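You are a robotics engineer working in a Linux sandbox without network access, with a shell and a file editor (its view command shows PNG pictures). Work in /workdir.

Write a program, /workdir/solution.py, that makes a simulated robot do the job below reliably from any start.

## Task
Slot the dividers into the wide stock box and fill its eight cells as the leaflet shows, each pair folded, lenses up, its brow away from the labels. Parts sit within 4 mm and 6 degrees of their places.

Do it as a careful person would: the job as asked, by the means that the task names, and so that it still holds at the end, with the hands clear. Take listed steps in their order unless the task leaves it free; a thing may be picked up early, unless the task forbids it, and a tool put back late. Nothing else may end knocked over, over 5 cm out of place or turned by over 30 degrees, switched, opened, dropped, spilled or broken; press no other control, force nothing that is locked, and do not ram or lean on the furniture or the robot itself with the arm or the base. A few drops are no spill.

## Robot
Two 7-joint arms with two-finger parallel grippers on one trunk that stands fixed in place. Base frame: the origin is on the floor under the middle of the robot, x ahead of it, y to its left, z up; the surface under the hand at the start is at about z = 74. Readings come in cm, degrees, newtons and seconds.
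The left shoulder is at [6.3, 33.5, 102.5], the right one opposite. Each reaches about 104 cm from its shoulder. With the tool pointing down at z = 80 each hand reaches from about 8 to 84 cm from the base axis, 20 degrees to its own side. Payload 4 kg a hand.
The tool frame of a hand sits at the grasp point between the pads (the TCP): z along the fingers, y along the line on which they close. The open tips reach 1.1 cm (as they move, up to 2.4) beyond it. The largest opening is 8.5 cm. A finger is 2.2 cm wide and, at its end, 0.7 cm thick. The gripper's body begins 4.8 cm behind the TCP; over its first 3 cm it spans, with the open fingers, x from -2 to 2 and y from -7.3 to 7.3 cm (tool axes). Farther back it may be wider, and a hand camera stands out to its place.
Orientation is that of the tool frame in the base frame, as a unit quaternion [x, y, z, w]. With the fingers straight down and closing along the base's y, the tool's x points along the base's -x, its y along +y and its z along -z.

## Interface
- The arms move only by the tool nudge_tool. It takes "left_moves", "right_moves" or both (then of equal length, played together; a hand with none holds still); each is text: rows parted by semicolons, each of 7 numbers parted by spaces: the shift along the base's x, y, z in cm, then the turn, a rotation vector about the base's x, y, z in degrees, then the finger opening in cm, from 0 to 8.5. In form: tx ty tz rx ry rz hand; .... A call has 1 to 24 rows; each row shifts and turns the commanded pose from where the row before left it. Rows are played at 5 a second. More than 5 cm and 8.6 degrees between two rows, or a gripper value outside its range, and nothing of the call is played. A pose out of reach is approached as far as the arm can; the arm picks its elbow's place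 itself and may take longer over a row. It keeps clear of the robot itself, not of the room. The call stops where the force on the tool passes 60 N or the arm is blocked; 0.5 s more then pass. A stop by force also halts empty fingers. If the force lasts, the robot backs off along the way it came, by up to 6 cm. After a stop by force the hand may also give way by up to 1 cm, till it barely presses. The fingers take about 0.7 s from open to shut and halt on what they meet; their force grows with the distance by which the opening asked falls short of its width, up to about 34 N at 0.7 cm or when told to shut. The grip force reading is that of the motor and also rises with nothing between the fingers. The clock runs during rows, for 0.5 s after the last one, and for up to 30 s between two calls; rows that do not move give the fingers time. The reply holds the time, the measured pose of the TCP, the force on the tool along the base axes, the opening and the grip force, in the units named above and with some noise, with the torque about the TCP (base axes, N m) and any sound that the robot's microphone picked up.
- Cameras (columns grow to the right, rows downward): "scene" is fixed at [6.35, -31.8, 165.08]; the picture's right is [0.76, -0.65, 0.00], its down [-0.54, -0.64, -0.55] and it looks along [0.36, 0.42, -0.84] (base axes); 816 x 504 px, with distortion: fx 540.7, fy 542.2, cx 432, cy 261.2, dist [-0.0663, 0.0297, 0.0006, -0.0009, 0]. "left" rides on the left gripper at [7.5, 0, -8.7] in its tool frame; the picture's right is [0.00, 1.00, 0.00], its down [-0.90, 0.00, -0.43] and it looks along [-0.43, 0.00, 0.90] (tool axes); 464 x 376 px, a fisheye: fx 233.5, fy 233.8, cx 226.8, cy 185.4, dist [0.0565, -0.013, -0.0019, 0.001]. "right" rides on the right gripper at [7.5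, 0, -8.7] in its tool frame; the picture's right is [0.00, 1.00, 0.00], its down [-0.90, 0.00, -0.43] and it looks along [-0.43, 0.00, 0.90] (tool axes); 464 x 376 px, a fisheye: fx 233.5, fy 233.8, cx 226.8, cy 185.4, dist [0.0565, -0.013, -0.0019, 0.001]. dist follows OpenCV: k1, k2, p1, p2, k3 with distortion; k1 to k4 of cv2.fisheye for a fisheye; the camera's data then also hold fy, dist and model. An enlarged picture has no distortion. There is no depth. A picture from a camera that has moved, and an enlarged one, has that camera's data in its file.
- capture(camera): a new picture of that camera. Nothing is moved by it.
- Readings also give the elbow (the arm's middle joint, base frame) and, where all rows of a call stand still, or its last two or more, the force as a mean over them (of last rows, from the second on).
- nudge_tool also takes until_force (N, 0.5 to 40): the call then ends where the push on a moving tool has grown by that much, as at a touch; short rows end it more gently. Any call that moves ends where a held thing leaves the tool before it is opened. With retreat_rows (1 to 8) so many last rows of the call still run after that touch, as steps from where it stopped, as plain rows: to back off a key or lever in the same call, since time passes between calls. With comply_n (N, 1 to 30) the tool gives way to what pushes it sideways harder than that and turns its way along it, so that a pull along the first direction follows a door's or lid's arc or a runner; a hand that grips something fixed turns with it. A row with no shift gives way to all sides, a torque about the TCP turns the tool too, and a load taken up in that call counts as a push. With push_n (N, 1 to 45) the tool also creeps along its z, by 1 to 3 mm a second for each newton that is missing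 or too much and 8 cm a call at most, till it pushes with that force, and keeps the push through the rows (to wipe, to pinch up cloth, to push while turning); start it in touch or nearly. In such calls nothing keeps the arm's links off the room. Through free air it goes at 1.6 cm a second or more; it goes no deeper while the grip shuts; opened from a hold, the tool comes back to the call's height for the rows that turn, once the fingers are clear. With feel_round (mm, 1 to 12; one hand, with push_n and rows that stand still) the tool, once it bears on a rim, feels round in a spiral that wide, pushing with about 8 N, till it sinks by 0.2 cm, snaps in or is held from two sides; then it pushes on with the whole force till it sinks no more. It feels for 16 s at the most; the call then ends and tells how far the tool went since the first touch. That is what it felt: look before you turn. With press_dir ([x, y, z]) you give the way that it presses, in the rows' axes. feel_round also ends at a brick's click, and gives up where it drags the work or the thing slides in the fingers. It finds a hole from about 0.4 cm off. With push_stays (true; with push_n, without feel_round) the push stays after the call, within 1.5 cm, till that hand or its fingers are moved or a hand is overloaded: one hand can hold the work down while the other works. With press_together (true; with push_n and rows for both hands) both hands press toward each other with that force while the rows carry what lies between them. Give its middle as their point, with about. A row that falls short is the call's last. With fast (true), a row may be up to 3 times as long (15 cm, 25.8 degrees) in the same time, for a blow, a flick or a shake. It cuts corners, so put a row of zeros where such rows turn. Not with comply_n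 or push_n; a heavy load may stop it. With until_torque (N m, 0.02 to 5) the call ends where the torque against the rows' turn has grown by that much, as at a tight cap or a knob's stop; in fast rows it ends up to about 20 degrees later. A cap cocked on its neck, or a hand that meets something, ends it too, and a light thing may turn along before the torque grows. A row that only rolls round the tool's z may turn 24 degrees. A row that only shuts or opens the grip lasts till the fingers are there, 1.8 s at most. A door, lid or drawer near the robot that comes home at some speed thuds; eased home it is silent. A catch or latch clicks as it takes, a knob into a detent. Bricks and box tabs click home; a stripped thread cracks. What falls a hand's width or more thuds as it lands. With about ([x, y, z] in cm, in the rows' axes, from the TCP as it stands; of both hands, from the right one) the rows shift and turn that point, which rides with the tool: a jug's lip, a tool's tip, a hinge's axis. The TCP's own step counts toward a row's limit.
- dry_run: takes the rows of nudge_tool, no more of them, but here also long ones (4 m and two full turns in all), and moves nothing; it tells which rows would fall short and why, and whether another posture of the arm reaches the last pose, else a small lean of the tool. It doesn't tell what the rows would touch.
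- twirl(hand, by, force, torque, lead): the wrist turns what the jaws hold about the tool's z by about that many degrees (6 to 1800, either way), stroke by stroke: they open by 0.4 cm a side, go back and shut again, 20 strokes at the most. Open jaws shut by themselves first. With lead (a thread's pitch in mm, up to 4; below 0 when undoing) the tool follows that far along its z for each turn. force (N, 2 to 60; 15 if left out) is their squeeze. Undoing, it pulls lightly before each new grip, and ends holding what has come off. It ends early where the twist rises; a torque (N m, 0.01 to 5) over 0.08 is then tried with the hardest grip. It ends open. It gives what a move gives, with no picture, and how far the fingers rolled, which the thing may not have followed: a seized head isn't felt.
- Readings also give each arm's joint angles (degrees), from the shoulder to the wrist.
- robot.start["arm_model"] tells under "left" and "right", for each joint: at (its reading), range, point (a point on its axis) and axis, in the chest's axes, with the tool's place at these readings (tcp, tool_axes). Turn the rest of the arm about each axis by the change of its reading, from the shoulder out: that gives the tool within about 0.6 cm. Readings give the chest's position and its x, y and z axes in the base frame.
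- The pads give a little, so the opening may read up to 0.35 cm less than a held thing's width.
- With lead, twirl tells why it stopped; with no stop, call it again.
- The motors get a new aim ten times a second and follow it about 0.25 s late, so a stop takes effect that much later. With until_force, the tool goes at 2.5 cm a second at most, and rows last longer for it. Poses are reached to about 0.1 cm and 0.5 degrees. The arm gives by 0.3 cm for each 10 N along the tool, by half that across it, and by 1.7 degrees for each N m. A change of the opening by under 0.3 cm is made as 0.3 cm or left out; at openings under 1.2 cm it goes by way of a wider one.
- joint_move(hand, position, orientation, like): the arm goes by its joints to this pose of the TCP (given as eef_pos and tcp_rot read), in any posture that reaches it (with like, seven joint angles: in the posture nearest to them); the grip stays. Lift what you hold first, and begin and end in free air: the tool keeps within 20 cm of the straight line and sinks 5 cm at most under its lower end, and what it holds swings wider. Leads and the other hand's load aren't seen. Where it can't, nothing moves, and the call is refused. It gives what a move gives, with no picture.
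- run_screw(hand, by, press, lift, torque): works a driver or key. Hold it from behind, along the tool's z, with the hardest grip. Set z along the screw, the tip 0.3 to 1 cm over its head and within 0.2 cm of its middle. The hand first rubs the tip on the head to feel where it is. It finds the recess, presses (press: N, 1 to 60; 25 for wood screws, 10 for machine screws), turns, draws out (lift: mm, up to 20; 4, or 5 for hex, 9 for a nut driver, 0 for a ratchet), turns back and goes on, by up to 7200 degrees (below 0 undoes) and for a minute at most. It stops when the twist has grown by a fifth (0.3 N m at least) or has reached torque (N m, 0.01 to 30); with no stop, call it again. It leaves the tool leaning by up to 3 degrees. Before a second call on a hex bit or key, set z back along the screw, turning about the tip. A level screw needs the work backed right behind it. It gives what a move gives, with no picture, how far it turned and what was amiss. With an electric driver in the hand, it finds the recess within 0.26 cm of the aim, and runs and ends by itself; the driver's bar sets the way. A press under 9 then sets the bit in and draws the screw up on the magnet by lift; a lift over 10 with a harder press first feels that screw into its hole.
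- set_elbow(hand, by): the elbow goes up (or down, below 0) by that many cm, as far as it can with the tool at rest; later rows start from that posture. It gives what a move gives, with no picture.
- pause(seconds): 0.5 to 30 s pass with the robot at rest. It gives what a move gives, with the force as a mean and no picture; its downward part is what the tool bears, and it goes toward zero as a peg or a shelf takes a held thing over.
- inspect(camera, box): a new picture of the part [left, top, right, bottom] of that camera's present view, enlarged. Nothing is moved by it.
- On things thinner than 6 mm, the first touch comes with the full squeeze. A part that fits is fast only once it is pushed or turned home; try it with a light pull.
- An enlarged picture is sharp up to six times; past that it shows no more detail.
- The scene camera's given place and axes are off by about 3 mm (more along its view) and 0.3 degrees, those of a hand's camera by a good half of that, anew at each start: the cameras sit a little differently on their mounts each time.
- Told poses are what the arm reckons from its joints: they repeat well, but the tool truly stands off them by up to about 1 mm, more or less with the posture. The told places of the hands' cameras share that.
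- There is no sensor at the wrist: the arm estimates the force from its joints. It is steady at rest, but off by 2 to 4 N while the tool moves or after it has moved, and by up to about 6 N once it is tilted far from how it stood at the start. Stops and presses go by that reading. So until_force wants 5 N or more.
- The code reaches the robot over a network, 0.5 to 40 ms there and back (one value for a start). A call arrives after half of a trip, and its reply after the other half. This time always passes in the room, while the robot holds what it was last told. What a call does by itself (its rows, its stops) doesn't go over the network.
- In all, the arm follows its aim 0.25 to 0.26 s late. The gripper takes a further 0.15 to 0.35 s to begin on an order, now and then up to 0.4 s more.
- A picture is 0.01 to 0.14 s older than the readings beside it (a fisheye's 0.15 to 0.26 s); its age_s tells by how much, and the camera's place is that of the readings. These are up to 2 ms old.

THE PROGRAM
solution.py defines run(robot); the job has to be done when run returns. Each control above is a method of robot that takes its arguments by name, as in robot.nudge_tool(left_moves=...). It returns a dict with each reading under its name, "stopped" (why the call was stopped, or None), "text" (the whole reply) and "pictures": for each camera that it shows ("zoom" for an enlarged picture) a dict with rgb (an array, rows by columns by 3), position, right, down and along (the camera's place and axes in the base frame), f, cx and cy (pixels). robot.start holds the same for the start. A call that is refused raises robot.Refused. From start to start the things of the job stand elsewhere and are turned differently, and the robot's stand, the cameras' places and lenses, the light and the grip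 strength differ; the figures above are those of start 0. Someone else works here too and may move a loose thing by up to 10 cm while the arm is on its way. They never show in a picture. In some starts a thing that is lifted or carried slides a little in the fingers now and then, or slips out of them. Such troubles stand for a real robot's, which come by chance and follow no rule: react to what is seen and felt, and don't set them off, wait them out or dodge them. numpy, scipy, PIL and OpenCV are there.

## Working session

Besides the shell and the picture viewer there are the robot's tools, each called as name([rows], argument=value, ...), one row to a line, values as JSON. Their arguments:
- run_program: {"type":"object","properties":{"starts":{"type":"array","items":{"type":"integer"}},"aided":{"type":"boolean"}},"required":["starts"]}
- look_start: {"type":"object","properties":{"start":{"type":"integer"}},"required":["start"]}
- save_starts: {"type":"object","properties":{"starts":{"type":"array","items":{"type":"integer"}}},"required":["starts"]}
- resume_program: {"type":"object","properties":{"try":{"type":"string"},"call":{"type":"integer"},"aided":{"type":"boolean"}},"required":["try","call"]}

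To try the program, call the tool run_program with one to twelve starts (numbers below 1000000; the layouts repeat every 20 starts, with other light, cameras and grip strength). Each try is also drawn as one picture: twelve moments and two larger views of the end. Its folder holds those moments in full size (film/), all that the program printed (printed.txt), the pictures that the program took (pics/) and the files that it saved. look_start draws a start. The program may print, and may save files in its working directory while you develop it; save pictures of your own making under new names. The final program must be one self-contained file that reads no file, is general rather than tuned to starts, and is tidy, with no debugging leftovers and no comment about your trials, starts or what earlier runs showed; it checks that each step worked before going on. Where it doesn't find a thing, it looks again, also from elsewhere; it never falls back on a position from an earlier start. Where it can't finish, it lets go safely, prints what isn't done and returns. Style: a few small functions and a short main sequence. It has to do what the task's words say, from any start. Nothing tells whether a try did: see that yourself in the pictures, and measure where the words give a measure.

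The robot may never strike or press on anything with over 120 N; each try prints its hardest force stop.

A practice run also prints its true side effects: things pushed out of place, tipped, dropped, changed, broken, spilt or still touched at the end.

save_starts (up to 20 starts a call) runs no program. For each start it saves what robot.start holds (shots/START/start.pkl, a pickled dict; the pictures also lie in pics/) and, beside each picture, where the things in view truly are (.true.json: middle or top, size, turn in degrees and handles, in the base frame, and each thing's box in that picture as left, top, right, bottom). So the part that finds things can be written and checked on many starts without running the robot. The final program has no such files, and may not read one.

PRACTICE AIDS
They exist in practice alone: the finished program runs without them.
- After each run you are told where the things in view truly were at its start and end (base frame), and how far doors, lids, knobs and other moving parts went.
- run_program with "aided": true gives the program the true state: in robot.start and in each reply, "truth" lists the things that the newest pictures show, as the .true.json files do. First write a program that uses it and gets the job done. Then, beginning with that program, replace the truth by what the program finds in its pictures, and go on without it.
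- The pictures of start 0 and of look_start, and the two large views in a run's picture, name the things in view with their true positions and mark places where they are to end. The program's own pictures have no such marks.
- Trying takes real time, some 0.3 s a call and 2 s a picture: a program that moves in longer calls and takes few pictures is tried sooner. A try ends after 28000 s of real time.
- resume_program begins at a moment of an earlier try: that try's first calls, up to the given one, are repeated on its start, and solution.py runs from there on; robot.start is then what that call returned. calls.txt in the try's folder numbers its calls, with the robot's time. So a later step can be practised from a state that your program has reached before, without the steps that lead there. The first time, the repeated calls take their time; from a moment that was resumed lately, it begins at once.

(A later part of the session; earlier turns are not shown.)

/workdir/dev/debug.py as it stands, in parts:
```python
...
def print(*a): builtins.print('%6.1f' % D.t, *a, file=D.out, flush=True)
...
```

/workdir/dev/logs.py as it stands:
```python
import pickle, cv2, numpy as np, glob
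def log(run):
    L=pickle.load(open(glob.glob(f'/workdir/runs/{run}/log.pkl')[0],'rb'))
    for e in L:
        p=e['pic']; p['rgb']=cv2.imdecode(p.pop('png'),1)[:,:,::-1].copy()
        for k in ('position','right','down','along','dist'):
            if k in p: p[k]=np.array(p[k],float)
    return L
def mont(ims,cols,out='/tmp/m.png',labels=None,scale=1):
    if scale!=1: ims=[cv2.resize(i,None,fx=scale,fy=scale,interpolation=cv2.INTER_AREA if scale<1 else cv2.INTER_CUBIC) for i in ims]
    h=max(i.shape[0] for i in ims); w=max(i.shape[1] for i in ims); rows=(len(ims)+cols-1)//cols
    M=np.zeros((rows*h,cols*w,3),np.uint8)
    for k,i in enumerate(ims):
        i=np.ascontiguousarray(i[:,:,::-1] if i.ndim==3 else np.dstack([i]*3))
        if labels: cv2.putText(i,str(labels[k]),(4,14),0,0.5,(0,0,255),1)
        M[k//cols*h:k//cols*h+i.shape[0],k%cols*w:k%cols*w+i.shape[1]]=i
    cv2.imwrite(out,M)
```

```bash
cd /workdir; cat src/a_geometry.py src/b_vision.py
```

```text
"""Slots the dividers into the wide stock box and fills its eight cells as the leaflet shows.

Lengths are in cm and angles in degrees; a pose is a 4 x 4 matrix in the base frame.
"""
from collections import namedtuple
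from contextlib import suppress
from functools import lru_cache
from itertools import count, cycle, product

import cv2
import numpy as np
from scipy import ndimage
from scipy.optimize import least_squares
from scipy.spatial import cKDTree
from scipy.spatial.transform import Rotation

inv, norm = np.linalg.inv, np.linalg.norm


class Failed(Exception):
    """A step did not work out."""


# ---------------------------------------------------------------- geometry

def frame(x=0.0, y=0.0, z=0.0, yaw=0.0, pitch=0.0, roll=0.0):
    T = np.eye(4)
    T[:3, :3] = Rotation.from_euler('ZYX', [yaw, pitch, roll], degrees=True).as_matrix()
    T[:3, 3] = x, y, z
    return T


def offset(v):
    """The pose given by a shift and a rotation vector."""
    T = frame(*v[:3])
    T[:3, :3] = Rotation.from_rotvec(v[3:], degrees=True).as_matrix()
    return T


def difference(A, B):
    """Shift and rotation vector of B in the axes of A."""
    T = inv(A) @ B
    return np.r_[T[:3, 3], Rotation.from_matrix(T[:3, :3]).as_rotvec(degrees=True)]


def apply(T, points):
    return np.asarray(points, float) @ T[:3, :3].T + T[:3, 3]


def up(T, height):
    return frame(z=height) @ T


def yaw_of(T):
    """The heading of a pose, taken from its y axis so that it holds for any pitch."""
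    return np.degrees(np.arctan2(-T[0, 1], T[1, 1]))


def pitch_of(T):
    return np.degrees(np.arctan2(-T[2, 0], T[2, 2]))


def unit(v):
    return v / (norm(v, axis=-1, keepdims=True) + 1e-12)


# ---------------------------------------------------------------- the kit
# The box's frame lies in the middle of its rim: x away from the labels, which face the robot, y to the left.
# A divider's frame lies in the middle of its top edge, x along it.
# A pair's frame has x toward the brow and z out of the lenses.

TABLE, RIM_OVER_TABLE, RIM_OVER_BOARD, BOX_DEPTH = 74.0, 4.4, 3.5, 3.1
DIVIDER_HEIGHT, DIVIDER_LENGTH = 4.2, {'brown': 23.9, 'white': 32.9}
SEATS = {**{('brown', place): frame(0, y, 1.1) for place, y in (('left', 14.9), ('middle', 0), ('right', -14.9))},
         **{('white', place): frame(x, 0, 1.1, 90) for place, x in (('near', -5.9), ('middle', 0), ('far', 5.9))}}
ROWS = {'blue': 8.85, 'green': 2.95, 'yellow': -2.95, 'red': -8.85}
COLUMNS = {'sunglasses': 7.45, 'reading glasses': -7.45}
RESTING, PAIR_HEIGHT = frame(roll=4.5), 1.3
CELLS = {(colour, kind): frame(ROWS[colour], COLUMNS[kind], PAIR_HEIGHT - BOX_DEPTH) @ RESTING
         for kind in COLUMNS for colour in ROWS}
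DOWN = frame(roll=180)


def in_box(box, T):
    return np.all(abs((inv(box) @ T)[:2, 3]) < (13.4, 19.5))


def stripe(start, end, width, normal=(0, 0, 1)):
    """Pieces of a thin face (or of an edge, at width 0): rows of middle, half span, direction across and width."""
    start, span = np.array(start, float), np.subtract(end, start)
    n = max(1, round(norm(span)))
    return np.array([[*start + span * (i + 0.5) / n, *span * 0.4 / n, *unit(np.cross(span, normal)), width]
                     for i in range(n)])


def wire(scale):
    """A folded pair as a chain of balls: rows of x, y, z, radius and whether it belongs to the front."""
    scale = np.array([scale, 1, 1, 1])
    rim = [(1.35, 5.87, .32, .27), (.05, 5.89, .32, .17), (-1.24, 5.53, .31, .16), (-1.9, 4.77, .36, .16),
           (-2.08, 3.37, .46, .16), (-1.89, 1.92, .55, .16), (-1.16, 1.21, .57, .16), (0, .92, .57, .17),
           (1.28, .96, .64, .28), (1.98, 1.76, .6, .31), (2.1, 3.5, .52, .31), (1.97, 5, .36, .32)]
    front = [[(1.42, 6.77, -.12, .26), *rim, rim[0]], [(.66, .85, .57, .19), (1.02, 0, .67, .28)]]
    temples = [[(1.48, 6.59, -.46, .23), (1.38, .57, -.56, .19), (.8, -2.66, -.61, .16), (-1.3, -5.6, -.61, .17)],
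               [(1.53, -6.53, -.52, .24), (1.41, -.45, -1.05, .17), (.8, 2.56, -1.44, .14), (-1.34, 5.53, -1.65, .2)]]
    lines = [line * scale * [1, side, 1, 1] for line in front for side in (1, -1)]
    lines += [np.r_[line[:2] * scale, line[2:]] for line in temples]
    return np.array([[*ball, i < 4] for i, line in enumerate(lines) for a, b in zip(line, line[1:])
                     for ball in np.linspace(a, b, round(norm(b - a) / 0.12), endpoint=False)])


WIRES = {'sunglasses': wire(1.0), 'reading glasses': wire(0.79)}
LENSES = np.array([[x, y * side, 0.4] for x, y, side in product((-0.7, 0, 0.7), (2.4, 3.4, 4.4), (1, -1))])
RIM = np.vstack([stripe([x, -16, 0], [x, 16, 0], 0.7) for x in (-12, 12)] +
                [stripe([-11, y, 0], [11, y, 0], 0.3) for y in (-16.72, 16.72)])
TOPS = {seat: stripe(*apply(T, np.outer([-0.45, 0.45], [DIVIDER_LENGTH[seat[0]], 0, 0])), 0.3)
        for seat, T in SEATS.items()}
PADS = np.vstack([stripe(np.multiply(a, [1, s, 1]), np.multiply(b, [1, s, 1]), 0, n) for s in (1, -1) for a, b, n in (
    ([0.96, 4.45, 1.1], [0.96, 4.6, 1.1], (0, 0, 1)), ([0.96, 4.6, 1.1], [0.96, 4.75, 1.1], (0, 0, 1)),
    ([-0.8, 4.23, 1.1], [0.7, 4.23, 1.1], (0, 0, 1)), ([-1.08, 4.25, -1.0], [-1.08, 4.23, 0.7], (1, 0, 0)))])


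WALLS = np.vstack([np.linspace((x, -16.7, top - z), (x, 16.7, top - z), 90) for z in (0.15, 1.4, 2.6, 3.6)
                   for x, top in ((-12, 0), (-11.8, 0), (-5.9, 1.1), (0, 1.1), (5.9, 1.1), (11.8, 0), (12, 0))] +
                  [np.linspace((-12, y, top - z), (12, y, top - z), 70) for z in (0.15, 1.4, 2.6, 3.6)
                   for y, top in ((-16.7, 0), (-14.9, 1.1), (0, 1.1), (14.9, 1.1), (16.7, 0))])
# ---------------------------------------------------------------- pictures

# Half the outline of the shut and of the open gripper, where its camera sees it on the tool's yz plane.
SHUT = np.array([(0, -4.2), (0, -4.2), (0, -2.2), (0, 1), (0, 4.1), (1.1, 4.1), (1.7, -.1), (3.4, -.7), (7.6, -5.7), (9, -11)])
OPEN = np.array([(0, -4.2), (2.8, -4.2), (3.8, -3.3), (3.9, 0), (4.9, 2.5), (5.8, 2.5), (6.8, -1.7), (8.9, -2.6), (9.1, -6.6),
                 (9, -11)])


def log_colours(picture, blur):
    return np.log(cv2.GaussianBlur(np.asarray(picture['rgb'], np.float32), (0, 0), blur) + 8)


class View:
    """A fisheye picture with the pose of its camera and a mask of what the gripper leaves clear."""

    def __init__(self, picture, tool, mount, opening, scale):
        self.camera, self.eye, self.scale = tool @ mount, (tool @ mount)[:3, 3], scale
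        self.focus = scale * np.array([picture['f'], picture['fy']])
        self.centre = scale * np.array([picture['cx'], picture['cy']]) - 0.5
        self.bend = [*picture['dist'][::-1], 1]
        self.log = cv2.resize(log_colours(picture, 0.6), None, fx=scale, fy=scale)
        half = SHUT + (OPEN - SHUT) * (max(opening, 0) / 8.5) ** np.array([1, 2.5])
        gripper = self.project(apply(tool, np.insert(np.r_[half, half[::-1] * [-1, 1]], 0, 0, axis=1)))
        clear = np.zeros(self.log.shape[:2], np.float32)
        cv2.circle(clear, self.centre.astype(int).tolist(), int(1.1 * self.focus[0]), 1, -1)
        self.clear = cv2.erode(cv2.fillPoly(clear, [gripper.round().astype(np.int32)], 0), np.ones((5 * scale,) * 2))

    def parts(self, points):
        """The ninths of the picture that show these points: left, top, right and bottom in the camera's pixels."""
        size = np.array(self.clear.shape[::-1]) // (3 * self.scale)
        cells = np.clip(self.project(points)[self.shows(points)] // (size * self.scale), 0, 2).astype(int)
        return [np.r_[cell * size, (cell + 1) * size] for cell in np.unique(cells, axis=0)]

    def sharpen(self, part, zoom):
        """Takes the fine detail of that part from an enlargement, which has no distortion and its own exposure."""
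        left, top, right, bottom = part * self.scale
        y, x = np.mgrid[top:bottom, left:right]
        rays = self.rays(np.c_[x.ravel(), y.ravel()]) @ self.camera[:3, :3]
        pixels = np.float32(rays[:, :2] / rays[:, 2:] * zoom['f'] + [zoom['cx'] - 0.5, zoom['cy'] - 0.5])
        fine = cv2.remap(log_colours(zoom, 0.8), pixels.reshape(*x.shape, 2), None, cv2.INTER_LINEAR,
                         borderMode=cv2.BORDER_REPLICATE)
        self.log[y, x] = fine + cv2.blur(self.log[y, x] - fine, (61, 61))

    def project(self, points):
        p = apply(inv(self.camera), points)
        r = norm(p[..., :2], axis=-1, keepdims=True) + 1e-9
        angle = np.arctan2(r, p[..., 2:])
        return p[..., :2] / r * angle * np.polyval(self.bend, angle ** 2) * self.focus + self.centre

    def rays(self, pixels):
        p = (pixels - self.centre) / self.focus
        table = np.linspace(0, 1.5, 300)
        angle = np.interp(norm(p, axis=1, keepdims=True), table * np.polyval(self.bend, table ** 2), table)
        return np.c_[unit(p) * np.sin(angle), np.cos(angle)] @ self.camera[:3, :3].T

    def ground(self, rays, z):
        return self.eye + rays[:, :3] * (z - self.eye[2]) / np.minimum(rays[:, 2:3], -0.05)

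    def sample(self, image, points):
        pixels = self.project(points).astype(np.float32).reshape(len(points), -1, 2)
        return cv2.remap(image, pixels, None, cv2.INTER_LINEAR).reshape(points.shape[:-1] + image.shape[2:])

    def shows(self, points):
        return self.sample(self.clear, points) > 0.9

    @lru_cache(16)
    def tint(self, colour, least=0.25):
        """Mask of the pixels that have this frame colour, without its blur into the dark."""
        u, v = self.log[..., 0] - self.log[..., 1], self.log[..., 1] - self.log[..., 2]
        light, clipped, cool = self.log.max(2), self.log[..., 0] > 5.45, 0.4 * cv2.blur(v, (41, 41)).clip(0) - v
        tests = {'red': (u, u - 0.8 * v), 'yellow': (v - 1.3 * u, 4 * u + clipped), 'blue': (cool, cool - 0.3 * u),
                 'green': (0.7 * v - 0.85 * u, 4 * v, 0.25 - 2.5 * u - clipped)}[colour]
        light = light * (np.min(tests, axis=0) > least)
        return (light > np.maximum(cv2.dilate(light, np.ones((3, 3))) - 0.5 / (4 * least), 3.7)).astype(np.float32)


# ---------------------------------------------------------------- seeing the box and the dividers

STEP = 0.025


def cross_sections(view, T, model, shifts):
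    """The colours across each piece of a model, and whether the picture shows them."""
    points = apply(T, model[:, None, None, :3] + model[:, None, None, 6:9] * shifts[:, None, None] +
                   model[:, None, None, 3:6] * np.linspace(-1, 1, 5)[:, None])
    return view.sample(view.log, points).mean(2), view.shows(points).all(2)


def stripe_response(view, T, model, reach):
    """How much each piece looks like the middle of a lit top face, for sideways shifts up to reach."""
    n, pad = int(reach / STEP), 24
    shifts = np.arange(-n - pad, n + pad + 1) * STEP
    colour, shown = cross_sections(view, T, model, shifts)
    edge = norm(np.roll(colour, -2, 1) - np.roll(colour, 2, 1), axis=2) * shown
    light, half = colour.mean(2), np.round(model[:, 9:] / 2 / STEP).astype(int)

    def at(image, shift):
        return np.take_along_axis(image, np.arange(pad, pad + 2 * n + 1) + shift, 1)
    lit = at(light, 0 * half) > np.minimum(at(light, -half - 5), at(light, half + 5))
    return np.sqrt(at(edge, -half) * at(edge, half)) * lit, shifts[pad:-pad]


def brink_response(view, T, model, reach, side):
    """The same for a view from one side: the top is lighter than the face and differs from what lies behind."""
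    shifts = np.arange(-int(reach / STEP), int(reach / STEP) + 1) * STEP
    (behind, _), (rear, _), (top, shown), (face, _), (lower, _) = (
        cross_sections(view, T, model, shifts + side * y) for y in (-0.23, -0.07, 0.09, 0.21, 0.5))
    steps = np.minimum((top - face).mean(2), (top - lower).mean(2)), abs(rear - behind).mean(2) - 0.01
    return 0.8 * np.clip(steps, 0, 0.15).sum(0) * shown, shifts


def match_stripes(view, T, model, reach):
    """Model points, the pixels at which they show, and weighted picture directions across their stripes."""
    response, shifts = stripe_response(view, T, model, reach)
    best, peak = response.argmax(1), response.max(1)
    good = (peak > 0.04) & (best > 0) & (best < len(shifts) - 1)
    if not good.any():
        return np.zeros((1, 3)), np.zeros((1, 2)), np.zeros((1, 2))
    near = (np.maximum(response - 0.7 * peak[:, None], 0) * (abs(shifts - shifts[best, None]) < 0.13))[good]
    model = model[good]
    seen = model[:, :3] + model[:, 6:9] * (near @ shifts / near.sum(1))[:, None]
    pixels, along, across = (view.project(apply(T, seen + 0.1 * d)) for d in (0, model[:, 3:6], model[:, 6:9]))
    normal = unit(along - pixels)[:, ::-1] * [1, -1]
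    per_cm = 10 * abs(((across - pixels) * normal).sum(1))
    return model[:, :3], pixels, normal * (np.minimum(peak[good] / 0.12, 1) / np.maximum(per_cm, 10))[:, None]


def fit_stripes(view, T, model, spread, reaches):
    """The pose near T at which a model of thin faces best explains the picture."""
    v, spread = np.zeros(6), np.array(spread)
    for reach in reaches:
        points, pixels, normal = match_stripes(view, T @ offset(v * spread), model, reach)

        def misfit(v):
            r = ((view.project(apply(T @ offset(v * spread), points)) - pixels) * normal).sum(1) / (0.13 * reach)
            return np.r_[np.sign(r) * np.sqrt(2 * np.log1p(r * r / 2)), v]
        v = least_squares(misfit, np.zeros(6), max_nfev=30, xtol=1e-4, ftol=1e-4).x
    return T @ offset(v * spread)


def camera_from_pads(view, tool):
    """The camera's true pose, from where it sees the wide-open finger pads against a light ground."""
    ground = np.median(view.sample(view.log, apply(tool, [[0, y, 1.1] for y in range(-3, 4)]))[:, 0])
    view.log, view.clear[:] = np.maximum(view.log[..., [0, 0, 0]], ground - 0.4), 1
    seen = fit_stripes(view, tool, PADS, [0.22] * 3 + [0.1] * 3, (0.8, 0.3, 0.15))
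    return tool @ inv(seen) @ view.camera


def fit_box(view, T, tops, reaches=(0.6, 0.3, 0.2), rise=0.1):
    """The share of the visible rim that is confirmed, and the pose of the box with these tops of walls and dividers."""
    T = fit_stripes(view, T, tops, [1, 1, rise, 0.01, 0.01, 3], reaches)
    confirmed = stripe_response(view, T, RIM, 0.12)[0].max(1) > 0.05
    return confirmed.sum() / max(view.shows(apply(T, RIM[:, :3])).sum(), 0.4 * len(RIM)), T


def plan_view(view, T, half, step):
    """The picture laid flat on the xy plane of T, rows along x; the last channel tells where it shows that plane."""
    x, y = np.meshgrid(*[np.arange(-half, half + step / 2, step)] * 2, indexing='ij')
    return view.sample(np.dstack([view.log, view.clear]), apply(T, np.stack([x, y, 0 * x], -1)))


def turned(plan, angle):
    """A plan view in axes that are turned by this angle about its middle."""
    middle = (len(plan) - 1) / 2
    return cv2.warpAffine(plan, cv2.getRotationMatrix2D((middle, middle), -angle, 1), plan.shape[:2])


def ridges(plan, gap, slack):
    """From 0 to 1: how much a plan view is lighter than on both sides, this many pixels away along y."""
    light, shown = plan[..., 0] + plan[..., 1] + plan[..., 2], plan[..., 3] > 0.9
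    sides = np.maximum(np.roll(light, gap, 1), np.roll(light, -gap, 1))
    shown = shown & np.roll(shown, gap, 1) & np.roll(shown, -gap, 1)
    return cv2.dilate(np.clip((light - sides) / 0.36, 0, 1) * shown, np.ones((1, slack)))


def search_box(view, around, tops):
    """Like fit_box, from afar: looks for four light wall tops round a warm-coloured floor."""
    half, step = 45, 0.2
    whole, found = plan_view(view, around, half, step), []
    for yaw in np.arange(-39, 40, 1.5):
        plan = turned(whole, yaw)
        sides = cv2.blur(ridges(plan, 3, 5), (1, 110))
        ends = cv2.blur(ridges(plan.transpose(1, 0, 2), 4, 5).T, (160, 1))
        warm = np.clip(plan[..., 0] - plan[..., 2], 0, 0.5) * plan[..., 3]
        beside = cv2.blur(warm, (40, 110))
        score = (np.roll(sides, 84, 1) + np.roll(sides, -84, 1) + np.roll(ends, 60, 0) + np.roll(ends, -60, 0) +
                 6 * (cv2.blur(warm, (160, 110)) - np.maximum(np.roll(beside, 120, 1), np.roll(beside, -120, 1))))
        x, y = np.array(np.unravel_index(score.argmax(), score.shape)) * step - half
        found.append((score.max(), around @ frame(yaw=yaw) @ frame(x, y)))
    T = best_of(found)[1]
    return best_of(fit_box(view, T @ frame(y=y), tops, (0.9, 0.5, 0.25), 0.3) for y in (0, -1.4, 1.4))


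def search_dividers(views, box, kind):
    """Rough poses of dividers that stand beside the box, the clearest first: light lines on which two views agree."""
    half, step, length, least = 60, 0.1, DIVIDER_LENGTH[kind], 0.35 if kind == 'brown' else 0.6
    around = box @ frame(z=DIVIDER_HEIGHT - RIM_OVER_BOARD, yaw=yaw_of(SEATS[kind, 'middle']))
    plans, found, n = [plan_view(view, around, half, step) for view in views], [], round(length / step)
    for yaw in np.arange(-6, 7, 1.5):
        once = twice = np.float32(0)
        for lines in (ridges(turned(plan, yaw), 4, 3) for plan in plans):
            once, twice = np.maximum(once, lines), np.maximum(twice, np.minimum(once, lines))
        beyond = cv2.blur(twice, (1, 30))
        score = cv2.blur(twice, (1, n)) - 0.25 * (np.roll(beyond, n // 2 + 18, 0) + np.roll(beyond, -n // 2 - 18, 0))
        for peak in np.argwhere((score > least) & (score == cv2.dilate(score, np.ones((n, 15))))):
            found.append((score[tuple(peak)], around @ frame(yaw=yaw) @ frame(*peak * step - half)))
    kept = []
    for _, T in sorted(found, key=lambda f: -f[0]):
        beside = not any(in_box(box, T @ frame(x)) for x in (-length / 4, length / 4))
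        if beside and all(norm(difference(K, T)[:2] / [length, 2]) > 1 for K in kept):
            kept.append(T)
    return kept


def top_lines(view, T, length, reach):
    """From 0 to 1, by piece along the x of T and by sideways shift: how much it looks like a divider's top."""
    model, aside = stripe([length / 2, 0, 0], [-length / 2, 0, 0], 0.3), apply(inv(T), view.eye)[1]
    response, shifts = (stripe_response(view, T, model, reach) if abs(aside) < 4 else
                        brink_response(view, T, model, reach, np.sign(aside)))
    return np.tanh(response / 0.2), model[:, 0], shifts, view.shows(apply(T, model[:, :3]))


def sight_plane(view, T, length, low, high, trust=0.5):
    """The plane through the camera and a divider's top, sought from y = low to high, with some trust in T."""
    lines, along, shifts, shown = top_lines(view, T, length, max(-low, high))
    a, b = (ends.ravel() for ends in np.meshgrid(*[np.flatnonzero((shifts >= low) & (shifts <= high))] * 2))
    lines = lines[np.arange(len(along)), np.round(a[:, None] + np.outer(b - a, along / length + 0.5)).astype(int)]
    best = (lines.sum(1) * np.exp(-trust * np.maximum(abs(shifts[a]), abs(shifts[b])).clip(0.3))).argmax()
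    if np.sum(lines[best] > 0.2) < 0.65 * max(shown.sum(), 0.5 * length):
        raise Failed('no divider to be seen there')
    ends = apply(T, [[-length / 2, shifts[a[best]], 0], [length / 2, shifts[b[best]], 0]])
    normal = unit(np.cross(*(ends - view.eye)))
    return np.r_[normal, -normal @ view.eye]


def divider_in_planes(T, length, planes):
    """The pose of a divider near T whose top lies in both planes."""
    local = np.array(planes) @ T
    ends = apply(T, [[x, *np.linalg.solve(local[:, 1:3], -local[:, 3] - local[:, 0] * x)]
                     for x in (-length / 2, length / 2)])
    x, y, z = unit(ends[1] - ends[0])
    return frame(*ends.mean(0), np.degrees(np.arctan2(y, x)), -np.degrees(np.arcsin(z)))


def divider_shift(beside, over, T, length):
    """How far a divider lies along the x of T: its top runs through both views, up to an upright edge."""
    x, face, run = np.arange(-9, 9, STEP), 0.15 * np.sign(apply(inv(T), beside.eye)[1]), 0
    for lines, along, _, shown in (top_lines(view, T, length + 20, 0.1) for view in (beside, over)):
        run += np.clip(length / 2 + 0.5 - abs(along - x[:, None]), 0, 1) @ ((lines.max(1) - 0.4) * shown)
    points = apply(T, [[(end, face * (z < 0), z) for z in (0, -0.45, -1, -1.6)] for end in x + length / 2])
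    slope = ndimage.gaussian_filter1d(beside.sample(beside.log, points), 3, axis=0, order=1) / STEP
    edge = norm(slope, axis=2) * beside.shows(points)
    clarity = np.tanh(edge / 0.5).mean(1) * np.exp(0.7 * (run - run.max()))
    if clarity.max() < 0.3:
        raise Failed('its end does not show')
    edge = edge.mean(1) * (abs(x - x[clarity.argmax()]) < 0.5)
    return np.average(x, weights=np.maximum(edge - 0.6 * edge.max(), 0))


def face_corners(kind):
    """The outline of a divider's face with its three slots, about its middle and with y toward its top edge."""
    half, (pitch, side) = DIVIDER_LENGTH[kind] / 2, (5.9, 1) if kind == 'brown' else (14.9, -1)
    slot = (-0.58, 2.1), (-0.21, 1.5), (-0.21, -0.07), (0.21, -0.07), (0.21, 1.5), (0.58, 2.1)
    slots = [(x + i * pitch, y) for i in (-1, 0, 1) for x, y in slot]
    return np.array([(x, y * side, 0) for x, y in ((half, -2.1), (-half, -2.1), (-half, 2.1), *slots, (half, 2.1))])


def fit_face(view, kind, T):
    """The share of its outline that is confirmed, and the pose of the upper face of a divider that lies near T."""
    corners = face_corners(kind)
    model = np.vstack([stripe(a, b, 0) for a, b in zip(corners, np.roll(corners, 1, 0))])
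    T = fit_stripes(view, T, model, [1, 1, 1.5, 12, 8, 3], (0.9, 0.5, 0.25, 0.15))
    return np.mean(stripe_response(view, T, model, 0.1)[0].max(1) > 0.04), T


def search_face(view, box, kind):
    """Like fit_face, for the place in the view whose edges are most like that outline."""
    half, step, corners, found = 30, 0.15, face_corners(kind)[:, :2], []
    middle = np.round((corners.max(0) + 0.4) / step).astype(int)
    lines = cv2.polylines(np.zeros(2 * middle + 1, np.float32), [np.int32(corners / step + middle + 0.5)[:, ::-1]], True, 1)
    for z, yaw, flip in product((-3, -1.2, 0.8), range(-6, 7, 3), (0, 180)):
        around = frame(*view.eye[:2], box[2, 3] + z, yaw_of(box @ SEATS[kind, 'middle']) + yaw + flip)
        plan = plan_view(view, around, half, step)
        edges = np.tanh(norm(np.gradient(plan[..., :3], axis=(0, 1)), axis=(0, 3)) / 0.06) * plan[..., 3]
        match = cv2.matchTemplate(edges, cv2.GaussianBlur(lines, (0, 0), 1.5), cv2.TM_CCOEFF)
        found.append((match.max(), around @ frame(*(np.unravel_index(match.argmax(), match.shape) + middle) * step - half)))
    return fit_face(view, kind, best_of(found)[1])


# ---------------------------------------------------------------- seeing the glasses

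def best_of(scored):
    return max(scored, key=lambda item: item[0], default=(0, None))


@lru_cache(16)
def outline(view, colour):
    """The border of all that has this colour: rows of a ray and the outward direction across it."""
    mask = view.tint(colour)
    border = np.r_[np.argwhere(np.diff(mask, axis=0)) + [0.5, 0], np.argwhere(np.diff(mask, axis=1)) + [0, 0.5]]
    slopes = [ndimage.map_coordinates(s, border.T, order=1) for s in np.gradient(cv2.GaussianBlur(mask, (0, 0), 1))]
    rays = view.rays(border[:, ::-1])
    return np.c_[rays, unit(view.rays((border - unit(np.transpose(slopes)))[:, ::-1]) - rays)]


def wire_gaps(view, border, T, balls):
    """For each border ray: the ball that would make it, the outward direction, the gap that way and the distance."""
    eye, rays, out = apply(inv(T), view.eye), border[:, :3] @ T[:3, :3], border[:, 3:] @ T[:3, :3]
    near = cKDTree(unit(balls[:, :3] - eye)).query(rays - out * 0.22 / norm(eye), 6)[1]
    aside = balls[near, :3] + balls[near, 3:4] * out[:, None] - eye
    aside -= (aside * rays[:, None]).sum(2, keepdims=True) * rays[:, None]
    best = np.arange(len(rays)), norm(aside, axis=2).argmin(1)
    return balls[near[best], :3], out, (aside[best] * out).sum(1), norm(aside[best], axis=1)


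def unhidden(balls, eye):
    """The balls of a pair without those of the temples that lie behind its lenses."""
    if eye[2] < 3:
        return balls
    x, y, _ = (eye + (balls[:, :3] - eye) * (eye[2] - 0.4) / (eye[2] - balls[:, 2:3])).T
    return balls[(balls[:, 4] > 0) | (abs(x) > balls[:, 0].max()) | (abs(y) > 6) | (abs(y) < 0.9)]


def fit_pair(views, name, T, spread, reach):
    """A score from 0 to 1 and the pose near T at which the pair follows the border of its colour in these views."""
    sights, balls = [], WIRES[name[1]]
    for view in views:
        border = outline(view, name[0])
        border = border[wire_gaps(view, border, T, balls)[3] < 1.5 * reach]
        if len(border) < 60:
            return 0, T
        sights.append((view, border[::len(border) // 500 + 1], unhidden(balls, apply(inv(T), view.eye))))
    v, prior = np.zeros(6), np.diag(np.array(spread, float) ** -2)
    for near in np.maximum(reach * 0.8 ** np.arange(14), 0.2):
        found = [wire_gaps(view, border, T @ offset(v), shown) for view, border, shown in sights]
        points, out, gap, distance = map(np.concatenate, zip(*found))
        slope = np.c_[out, np.radians(np.cross(points, out))]
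        weight = 200 / len(gap) / near ** 2 / (1 + (distance / near) ** 4)
        v -= 1.3 * np.linalg.solve(prior + slope.T @ (slope * weight[:, None]), prior @ v + slope.T @ (gap * weight))
    T = T @ offset(v)
    return min(pair_score(view, border, name, T) for view, border, _ in sights), T


def pair_score(view, border, name, T):
    """How well a pair of this colour and kind at T explains the picture; lenses down needs clear evidence."""
    (colour, kind), balls = name, WIRES[name[1]]
    explained = np.mean(np.exp(-(wire_gaps(view, border, T, balls)[3] / 0.25) ** 2))
    front = apply(T, balls[balls[:, 4] > 0, :3])
    covered = view.sample(view.tint(colour, 0.1), front)
    covered = covered.sum() / max(np.maximum(view.shows(front), covered).sum(), 0.6 * len(front))
    dark = np.mean(view.sample(view.log, apply(T, LENSES)).max(1) < 3.9)
    doubt = 0.4 if abs(unit(view.eye - T[:3, 3]) @ T[:3, 2]) > 0.5 else 0.8
    lenses = (1 if (dark > 0.3) == (kind == 'sunglasses') else doubt) * (1 if T[2, 2] > -0.5 else 0.85)
    return explained * covered * lenses


def pair_guesses(view, border, z):
    """Poses to start from, for each patch of the border that is about as long as a pair."""
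    points = view.ground(border, z)[:, :2]
    points = points[norm(points - view.eye[:2], axis=1) < 32]
    cells = tuple(np.round((points - view.eye[:2]) / 0.4).astype(int).T + 82)
    grid = np.zeros((165, 165), bool)
    grid[cells] = True
    labels = ndimage.label(ndimage.binary_dilation(grid))[0][cells]
    for patch in (points[labels == label] for label in np.flatnonzero(np.bincount(labels) > 60)):
        axes = np.linalg.eigh(np.cov(patch.T))[1]
        low, high = np.percentile(patch @ axes, [1, 99], axis=0)
        if 8 < high[1] - low[1] < 18:
            yaw = np.degrees(np.arctan2(axes[1, 0], axes[0, 0]))
            for flip, pitch in product((0, 180), (0, 66, 180, -70)):
                yield frame(*axes @ (low + high) / 2, z, yaw + flip, pitch) @ RESTING


def search_pair(view, name, z, *starts):
    """Like fit_pair, for the best of all that the view shows at about this height."""
    score, T = best_of(fit_pair([view], name, T, [1.5, 1.5, 1, 5, 20, 10], 1.5)
                       for T in (*starts, *pair_guesses(view, outline(view, name[0]), z)))
    if not score:
        return 0, None
    level = abs(pitch_of(T)) < 17
    T = T @ frame(pitch=-pitch_of(T) * level)
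    return fit_pair([view], name, T, [0.5, 0.5, 0.5, 3, 0.5 if level else 10, 5], 0.5)
```

```bash
cd /workdir; cat dev/build.sh; cat dev/fault_fall2.py; ls dev | head -100; cat dev/sum.sh dev/brief.sh
```

```text
#!/bin/bash
cd /workdir
cat src/a_geometry.py src/b_vision.py src/c_robot.py src/d_steps.py > solution.py
[ "$1" = debug ] && sed "/^#FAULT/r dev/${2:-none}.py" dev/debug.py >> solution.py
python -m pyflakes solution.py 2>/dev/null; python -c "import ast;ast.parse(open('/workdir/solution.py').read())"; wc -l solution.py
D.rng = np.random.default_rng(); D.drops = 0
def _drop(bench, kind, place, facing, grasp, lo, hi):
    hand = bench.hand
    rows = hand.rows(hand.pose, up(bench.box @ SEATS[kind, place] @ facing @ grasp, LIFT - 0.4), 4.0)
    n = len(rows); k = int(D.rng.uniform(lo, hi) * n) - 2; rows = rows + [[0] * 6] * 4
    text = '; '.join(' '.join(f'{v:.4f}' for v in (*row, 0 if i < k else 1.5)) for i, row in enumerate(rows[:max(k, 0) + 4]))
    hand.read(hand.robot.nudge_tool(**{hand.name + '_moves': text})); hand.grip(1.5); hand.grip(0)
    print('  DROP row', k, 'of', n)
    raise Failed('INJECTED drop')
_ins = insert_divider
D.which = D.rng.choice(['left', 'middle', 'right'])
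def insert_divider(bench, kind, place, facing, grasp):
    if (place, D.drops) == (D.which, 0): D.drops = 1; _drop(bench, kind, place, facing, grasp, 0.2, 1.0)
    return _ins(bench, kind, place, facing, grasp)
_slot = slot_divider
def slot_divider(bench, kind, place):
    if D.drops: raise Cap()
    return _slot(bench, kind, place)
D.cap0 = 560
aided.py
brief.sh
build.sh
cal.pkl
cdata.pkl
cdata.py
com.py
core.py
debug.py
dv.py
e1.py
fault_aim.py
fault_fall.py
fault_fall2.py
fault_pair.py
fault_stop.py
gdata.pkl
gdata.py
geo.py
gl.py
gmodel.pkl
gmodel2.pkl
lib0.py
logs.py
lying.py
mont.py
pdata.pkl
pdata.py
plan.py
rack.pkl
rackp.pkl
s1.py
s2.py
show.py
src_019
src_022
src_026
src_029
src_034
sum.sh
surveys.pkl
t1.py
t10.py
t11.py
t12.py
t13.py
t14.py
t15.py
t16.py
t17.py
t18.py
t19.py
t2.py
t20.py
t21.py
t22.py
t23.py
t24.py
t25.py
t26.py
t27.py
t28.py
t29.py
t3.py
t30.py
t31.py
t32.py
t33.py
t34.py
t35.py
t36.py
t37.py
t38.py
t4.py
t40.py
t41.py
t42.py
t43.py
t44.py
t45.py
t46.py
t47.py
t48.py
t49.py
t5.py
t50.py
t51.py
t6.py
t60.py
t61.py
t62.py
t7.py
t8.py
t9.py
vis.py
#!/bin/bash
# short summary of the runs with this number
cd /workdir
for d in runs/$1_*; do r=${d#runs/}; echo "#### $r"; dev/brief.sh $r | grep ': \|TRUTH\|CAP\|SHORT\|real\|pressed\|Error\|held thing\|feel left [1-9]\|feel left 0.[6-9]' | cut -c1-150; done
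#!/bin/bash
grep -v '    ends\|^left_\|^right_\|^r$\|^[a-z_]*$' /workdir/runs/$1/out.txt | cut -c1-170 | sed 's/row [0-9]* (.* hand): the force.*//; s/ box $//; s/ t: .*//'
```

```bash
cd /workdir; ls runs/037_start178; ls runs/037_start178/pics | tail -30; cat dev/show.py; cat dev/debug.py
```

```text
calls.txt
film
film.png
joints.pkl
log.pkl
out.txt
pics
printed.txt
solution.py
146_right.json
146_right.png
147_zoom.json
147_zoom.png
148_zoom.json
148_zoom.png
151_right.json
151_right.png
159_right.json
159_right.png
161_right.json
161_right.png
162_zoom.json
162_zoom.png
163_zoom.json
163_zoom.png
165_right.json
165_right.png
173_right.json
173_right.png
175_right.json
175_right.png
176_zoom.json
176_zoom.png
177_zoom.json
177_zoom.png
180_right.json
180_right.png
188_right.json
188_right.png
import sys; sys.path.insert(0,'/workdir/dev')
from logs import *
ims=[];lab=[];cache={}
cols,scale=int(sys.argv[1]),float(sys.argv[2])
for a in sys.argv[3:]:
    r,i=a.split(':')
    if r not in cache: cache[r]=log(r)
    for k in i.split(','):
        e=cache[r][int(k)]; ims.append(e['pic']['rgb']); lab.append('%s %s %s'%(r,k,e['tag']))
mont(ims,cols,labels=lab,scale=scale)


# ======== development wrapper
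import builtins, pickle, time, traceback
class D: pass
class Cap(BaseException): pass
def print(*a): builtins.print('%6.1f' % D.t, *a, file=D.out, flush=True)
def _f(a, n=2): return '[' + ' '.join('%.*f' % (n, v) for v in np.ravel(a)) + ']'
class _Robot:
    def __init__(s, r): s.r, s.start, s.Refused, s.n = r, r.start, r.Refused, 0
    def __getattr__(s, n):
        def f(**k):
            if D.t > D.cap: raise Cap()
            r = getattr(s.r, n)(**k); s.n += 1; D.t = r.get('t', D.t); D.calls = s.n
            if n == 'capture':
                pic = dict(r['pictures'][k['camera']]); pic['png'] = cv2.imencode('.png', pic.pop('rgb')[:, :, ::-1])[1]
                D.truth = r.get('truth') or []
                h = [h for h in D.bench.hands if h.name == k['camera']][0]
                tag = [f.name for f in traceback.extract_stack() if f.name not in ('f', 'aim', 'view', 'glance', 'look', 'g', '<genexpr>', 'best_of')][-1]
                D.log.append(dict(tag=tag, cur=D.cur, hand=h.name, pic=pic, tool=h.pose.copy(), mount=h.mount.copy(), box=D.bench.box, width=h.width, truth=D.truth, t=D.t, call=s.n))
                _note()
            elif n == 'inspect':
                pic = dict(r['pictures']['zoom']); pic['png'] = cv2.imencode('.png', pic.pop('rgb')[:, :, ::-1])[1]
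                D.log[-1].setdefault('zooms', []).append((k['box'], pic))
            else:
                D.reply = r
                if D.bench.box is not None: D.el = max(D.el, apply(inv(D.bench.box), r['left_elbow'])[1])
                h = k.get('hand') or ('left' if 'left_moves' in k else 'right')
                D.J.append((s.n, D.t, h, r[h + '_eef_pos'], r[h + '_tcp_rot'], r[h + '_joint angles'], r[h + '_elbow'], r[h + '_ft_force']))
                if n != 'nudge_tool' and D.t > 20: print('   ', n, h, _f(D.bench.hand.joints, 0), '->', _f(r[h + '_joint angles'], 0))
                if r['stopped']: print('    stop call', s.n, h, r[h + '_eef_pos'], 'F', r[h + '_ft_force'], 'w', r[h + '_gripper_width'], r['stopped'][11:110])
            return r
        return f
def _true(name, near):
    l = sorted([t for t in D.truth if t['name'] == name], key=lambda t: norm(np.array(t['centre']) - near))
    return l[0] if l else None
def _note():
    for t in D.truth:
        if t['name'] == 'wide stock box': D.box = frame(*t['centre'][:2], 78.4, (t['yaw'] + 45) % 90 - 45)
        if 'glasses' in t['name']:
            o = D.known.get(t['name'])
            if o and t['name'] != D.cur and norm(np.subtract(o['centre'], t['centre'])) > 0.25: print('  TRUTH moved', t['name'], o['centre'], t['centre'], t['yaw'], t['tilt'])
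            D.known[t['name']] = t
def _boxerr(): return _f(difference(D.box, D.bench.box)[[0, 1, 2, 5]]) if any(t['name'] == 'wide stock box' for t in D.truth) else ''
def _pairerr(name, T):
    t = _true(' '.join(name), T[:3, 3])
    if t is None: return ''
    return 'err ' + _f(np.r_[T[:3, 3] - t['centre'], (yaw_of(T) - t['yaw'] - 90 + 180) % 360 - 180]) + ' tilt %.0f/%.0f' % (np.degrees(np.arccos(T[2, 2])), t['tilt'])
def _wrap(owner, name, after=None, before=None):
    old = owner[name] if isinstance(owner, dict) else getattr(owner, name)
    def g(*a, **k):
        if before: before(*a, **k)
        r = old(*a, **k)
        if after: after(r, *a, **k)
        return r
    owner.__setitem__(name, g) if isinstance(owner, dict) else setattr(owner, name, g)
_G = globals()
def _cur(c): D.cur = c; print('==', c, 'call', D.calls)
def _div(T, bench, kind, rough, hand):
    t = _true(kind + ' divider', T[:3, 3] - [0, 0, 2.1]); s = ''
    if t: s = 'err ' + _f(apply(inv(T), np.add(t['centre'], [0, 0, 2.1]))) + ' true top %.1f tilt %d' % (t['foot_top_z'][1], t['tilt'])
    E = inv(bench.box) @ T
    print('  divider at', _f(E[:3, 3]), 'yaw %.1f pitch %.1f' % (yaw_of(E), pitch_of(E)), 'from rough', _f(difference(rough, T)[:3]), s, 'box', _boxerr())
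def _loc(r, bench, name):
    print('  located score %.2f' % D.score, 'to cell', _f(difference(bench.box @ CELLS[name], r[0])), _pairerr(name, r[0]), 'box', _boxerr())
def _fitbox(r, view, T, *a, **k):
    D.log[-1]['support'] = r[0]
    if r[0] < 0.7 and D.bench.box is not None and not a[1:]: print('    box support %.2f' % r[0], D.log[-1]['tag'], len(D.log) - 1)
def _score(r, *a): D.score = r[0]
def _best(r, *a): D.best = r
def _held(r, view, hand, name, grasp):
    print('  held score %.2f' % D.best[0], _f(difference(grasp, r[0])), 'w', hand.width, _pairerr(name, hand.pose @ inv(r[0])), 'box', _boxerr())
def _feel(r, hand, *p, **k):
    if abs(r) > 0.15: print('    feel left %.2f' % r, 'w', hand.width)
def _go(r, hand, *p, **k):
    if not r and not D.reply['stopped']: print('    SHORT', hand.name, _f(hand.pose[:3, 3]), _f(p[-1][:3, 3]), _f(hand.joints, 0), _f(hand.posture(p[-1]), 0))
def _plan(r, bench, name, T, *a):
    print('  plan', r[0].name, 'grasp', _f((r[1] @ frame(z=TIP - DEPTH))[:3, 3]), 'axis', _f(r[1][:3, 2]), 'flip', r[1][0, 0] < 0, 'place', None if r[2] is None else (_f((inv(bench.box) @ r[2])[:3, 3]), round(pitch_of(r[2]))))
_wrap(_G, 'slot_divider', before=lambda b, k, p: _cur(k + ' divider ' + p))
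_wrap(_G, 'fill_cell', before=lambda b, n: _cur(' '.join(n)))
_wrap(_G, 'locate_divider', _div)
_wrap(_G, 'stands_at', lambda r, T, P, L, *a, **k: abs(difference(P, T)[1]) < 2 and print('    ends', _f(apply(inv(P) @ T, [[-L / 2, 0, 0], [L / 2, 0, 0]])[:, 1:]), r))
_wrap(_G, 'plan_divider', lambda r, *a: print('  plan', r.hand.name, 'yaw', round(yaw_of(r.facing)), 'grasp', _f(r.grasp[:3, 3])))
_wrap(_G, 'find_fallen', lambda r, b, k: print('  fallen', _f((inv(b.box) @ r[0])[:3, 3]), 'y axis', _f(r[0][:3, 1]), _true(k + ' divider', r[0][:3, 3])['centre'] if D.truth else '', _f(r[0][:3, 3])))
_wrap(_G, 'plan_handover', lambda r, *a: print('  handover', r[0].name, 'shift', r[1][0, 3], 'shown', _f(r[2][:3, 3]), _f(r[2][:3, 0]), 'RELAY' if r[3] is None else ''))
_wrap(Hand, 'take', lambda r, h, a, b: 'divider' in D.cur and (b > 1 or h is not D.bench.hand) and print('    took', h.name, h.width, 'F', D.reply[h.name + '_ft_force']))
_wrap(_G, 'locate_pair', _loc)
_wrap(_G, 'plan_pair', _plan)
_wrap(_G, 'range_pair', lambda r, b, n, T, v: print('  range %.2f' % D.score, _f(difference(T, r)), _pairerr(n, r)))
_wrap(_G, 'fit_box', _fitbox)
_wrap(_G, 'fit_pair', _score)
_wrap(_G, 'best_of', _best)
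_wrap(_G, 'held_grasps', _held)
_wrap(_G, 'confirm_pair', lambda r, h, n, T: print('  confirm %.2f' % D.score, _f(difference(T, r)), _pairerr(n, r)))
_wrap(Hand, 'feel', _feel)
_wrap(Hand, 'go', _go)
_wrap(Bench, 'find_box', lambda r, b: print('box', _f(b.box[:3, 3]), '%.1f' % yaw_of(b.box), _boxerr()))
_wrap(Bench, 'calibrate', lambda r, b, h: print('calibrated', _f(b.box[:3, 3]), '%.1f' % yaw_of(b.box), _boxerr()))
_wrap(Bench, 'survey', lambda r, b: print('survey', len(b.views)))
_wrap(Bench, '__init__', lambda r, b, robot: setattr(D, 'bench', b))
_wrap(_G, 'press_divider', lambda r, *a: print('  pressed'))
#FAULT
_run = run
def run(robot):
    D.out, D.t, D.log, D.truth, D.known, D.cur, D.box, D.el, D.calls = open('out.txt', 'w'), 0, [], [], {}, None, None, 0, 0
    D.cap, D.J = getattr(D, "cap0", 1100), []
    t0, c0 = time.time(), time.process_time()
    try: _run(_Robot(robot))
    except Cap: print('TIME CAP')
    except Exception: print(traceback.format_exc())
    finally:
        print('real %.0f cpu %.0f calls %d pics %d elbow %.0f' % (time.time() - t0, time.process_time() - c0, D.calls, len(D.log), D.el))
        pickle.dump(D.log, open('log.pkl', 'wb')); pickle.dump(D.J, open('joints.pkl', 'wb'))
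```

```bash
cd /workdir; python - <<'E'
import sys; sys.path.insert(0,'dev')
from logs import *
L=log('037_start178')
for i,e in enumerate(L): print(i,e['tag'],e['hand'],round(e['t'],1), end=' | ')
print()
for t in L[-3]['truth']:
    if 'brown' in t['name']: print(t)
E
python dev/show.py 3 1.2 037_start178:21,22,23,24,25,26
```

```text
0 find_box right 20.8 | 1 find_box left 20.8 | 2 calibrate right 26.8 | 3 calibrate right 28.2 | 4 calibrate left 35.0 | 5 calibrate left 36.6 | 6 survey left 39.5 | 7 survey left 41.1 | 8 survey left 42.7 | 9 survey left 44.4 | 10 survey left 46.8 | 11 survey left 48.4 | 12 survey right 53.6 | 13 survey right 55.0 | 14 survey right 56.6 | 15 survey right 58.0 | 16 locate_divider right 66.6 | 17 locate_divider right 68.5 | 18 insert_divider right 78.7 | 19 locate_divider left 98.7 | 20 locate_divider right 104.9 | 21 locate_divider right 108.6 | 22 locate_divider right 110.7 | 23 recover right 122.8 | 24 locate_divider right 125.6 | 25 locate_divider right 127.6 | 26 recover right 139.2 | 27 locate_divider right 142.1 | 28 locate_divider right 144.1 | 29 recover right 155.7 | 30 locate_divider right 158.6 | 31 locate_divider right 160.5 | 32 recover right 172.1 | 33 locate_divider right 175.0 | 34 locate_divider right 176.9 | 35 recover right 188.0 | 36 locate_divider right 190.8 | 37 locate_divider right 192.8 | 38 recover right 204.2 | 39 locate_divider right 207.1 | 40 locate_divider right 209.1 | 41 recover right 220.7 | 
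{'name': 'brown divider', 'centre': [40.3, 23.6, 77.4], 'size': [23.9, 0.3, 4.2], 'yaw': 0.0, 'tilt': 0, 'foot_top_z': [75.3, 79.5]}
{'name': 'brown divider', 'centre': [43.0, -31.1, 76.2], 'size': [23.9, 0.3, 4.2], 'yaw': 0.0, 'tilt': 90, 'foot_top_z': [76.1, 76.4]}
{'name': 'brown divider', 'centre': [43.0, -36.7, 77.0], 'size': [23.9, 0.3, 4.2], 'yaw': 0.0, 'tilt': 0, 'foot_top_z': [74.9, 79.1]}
```

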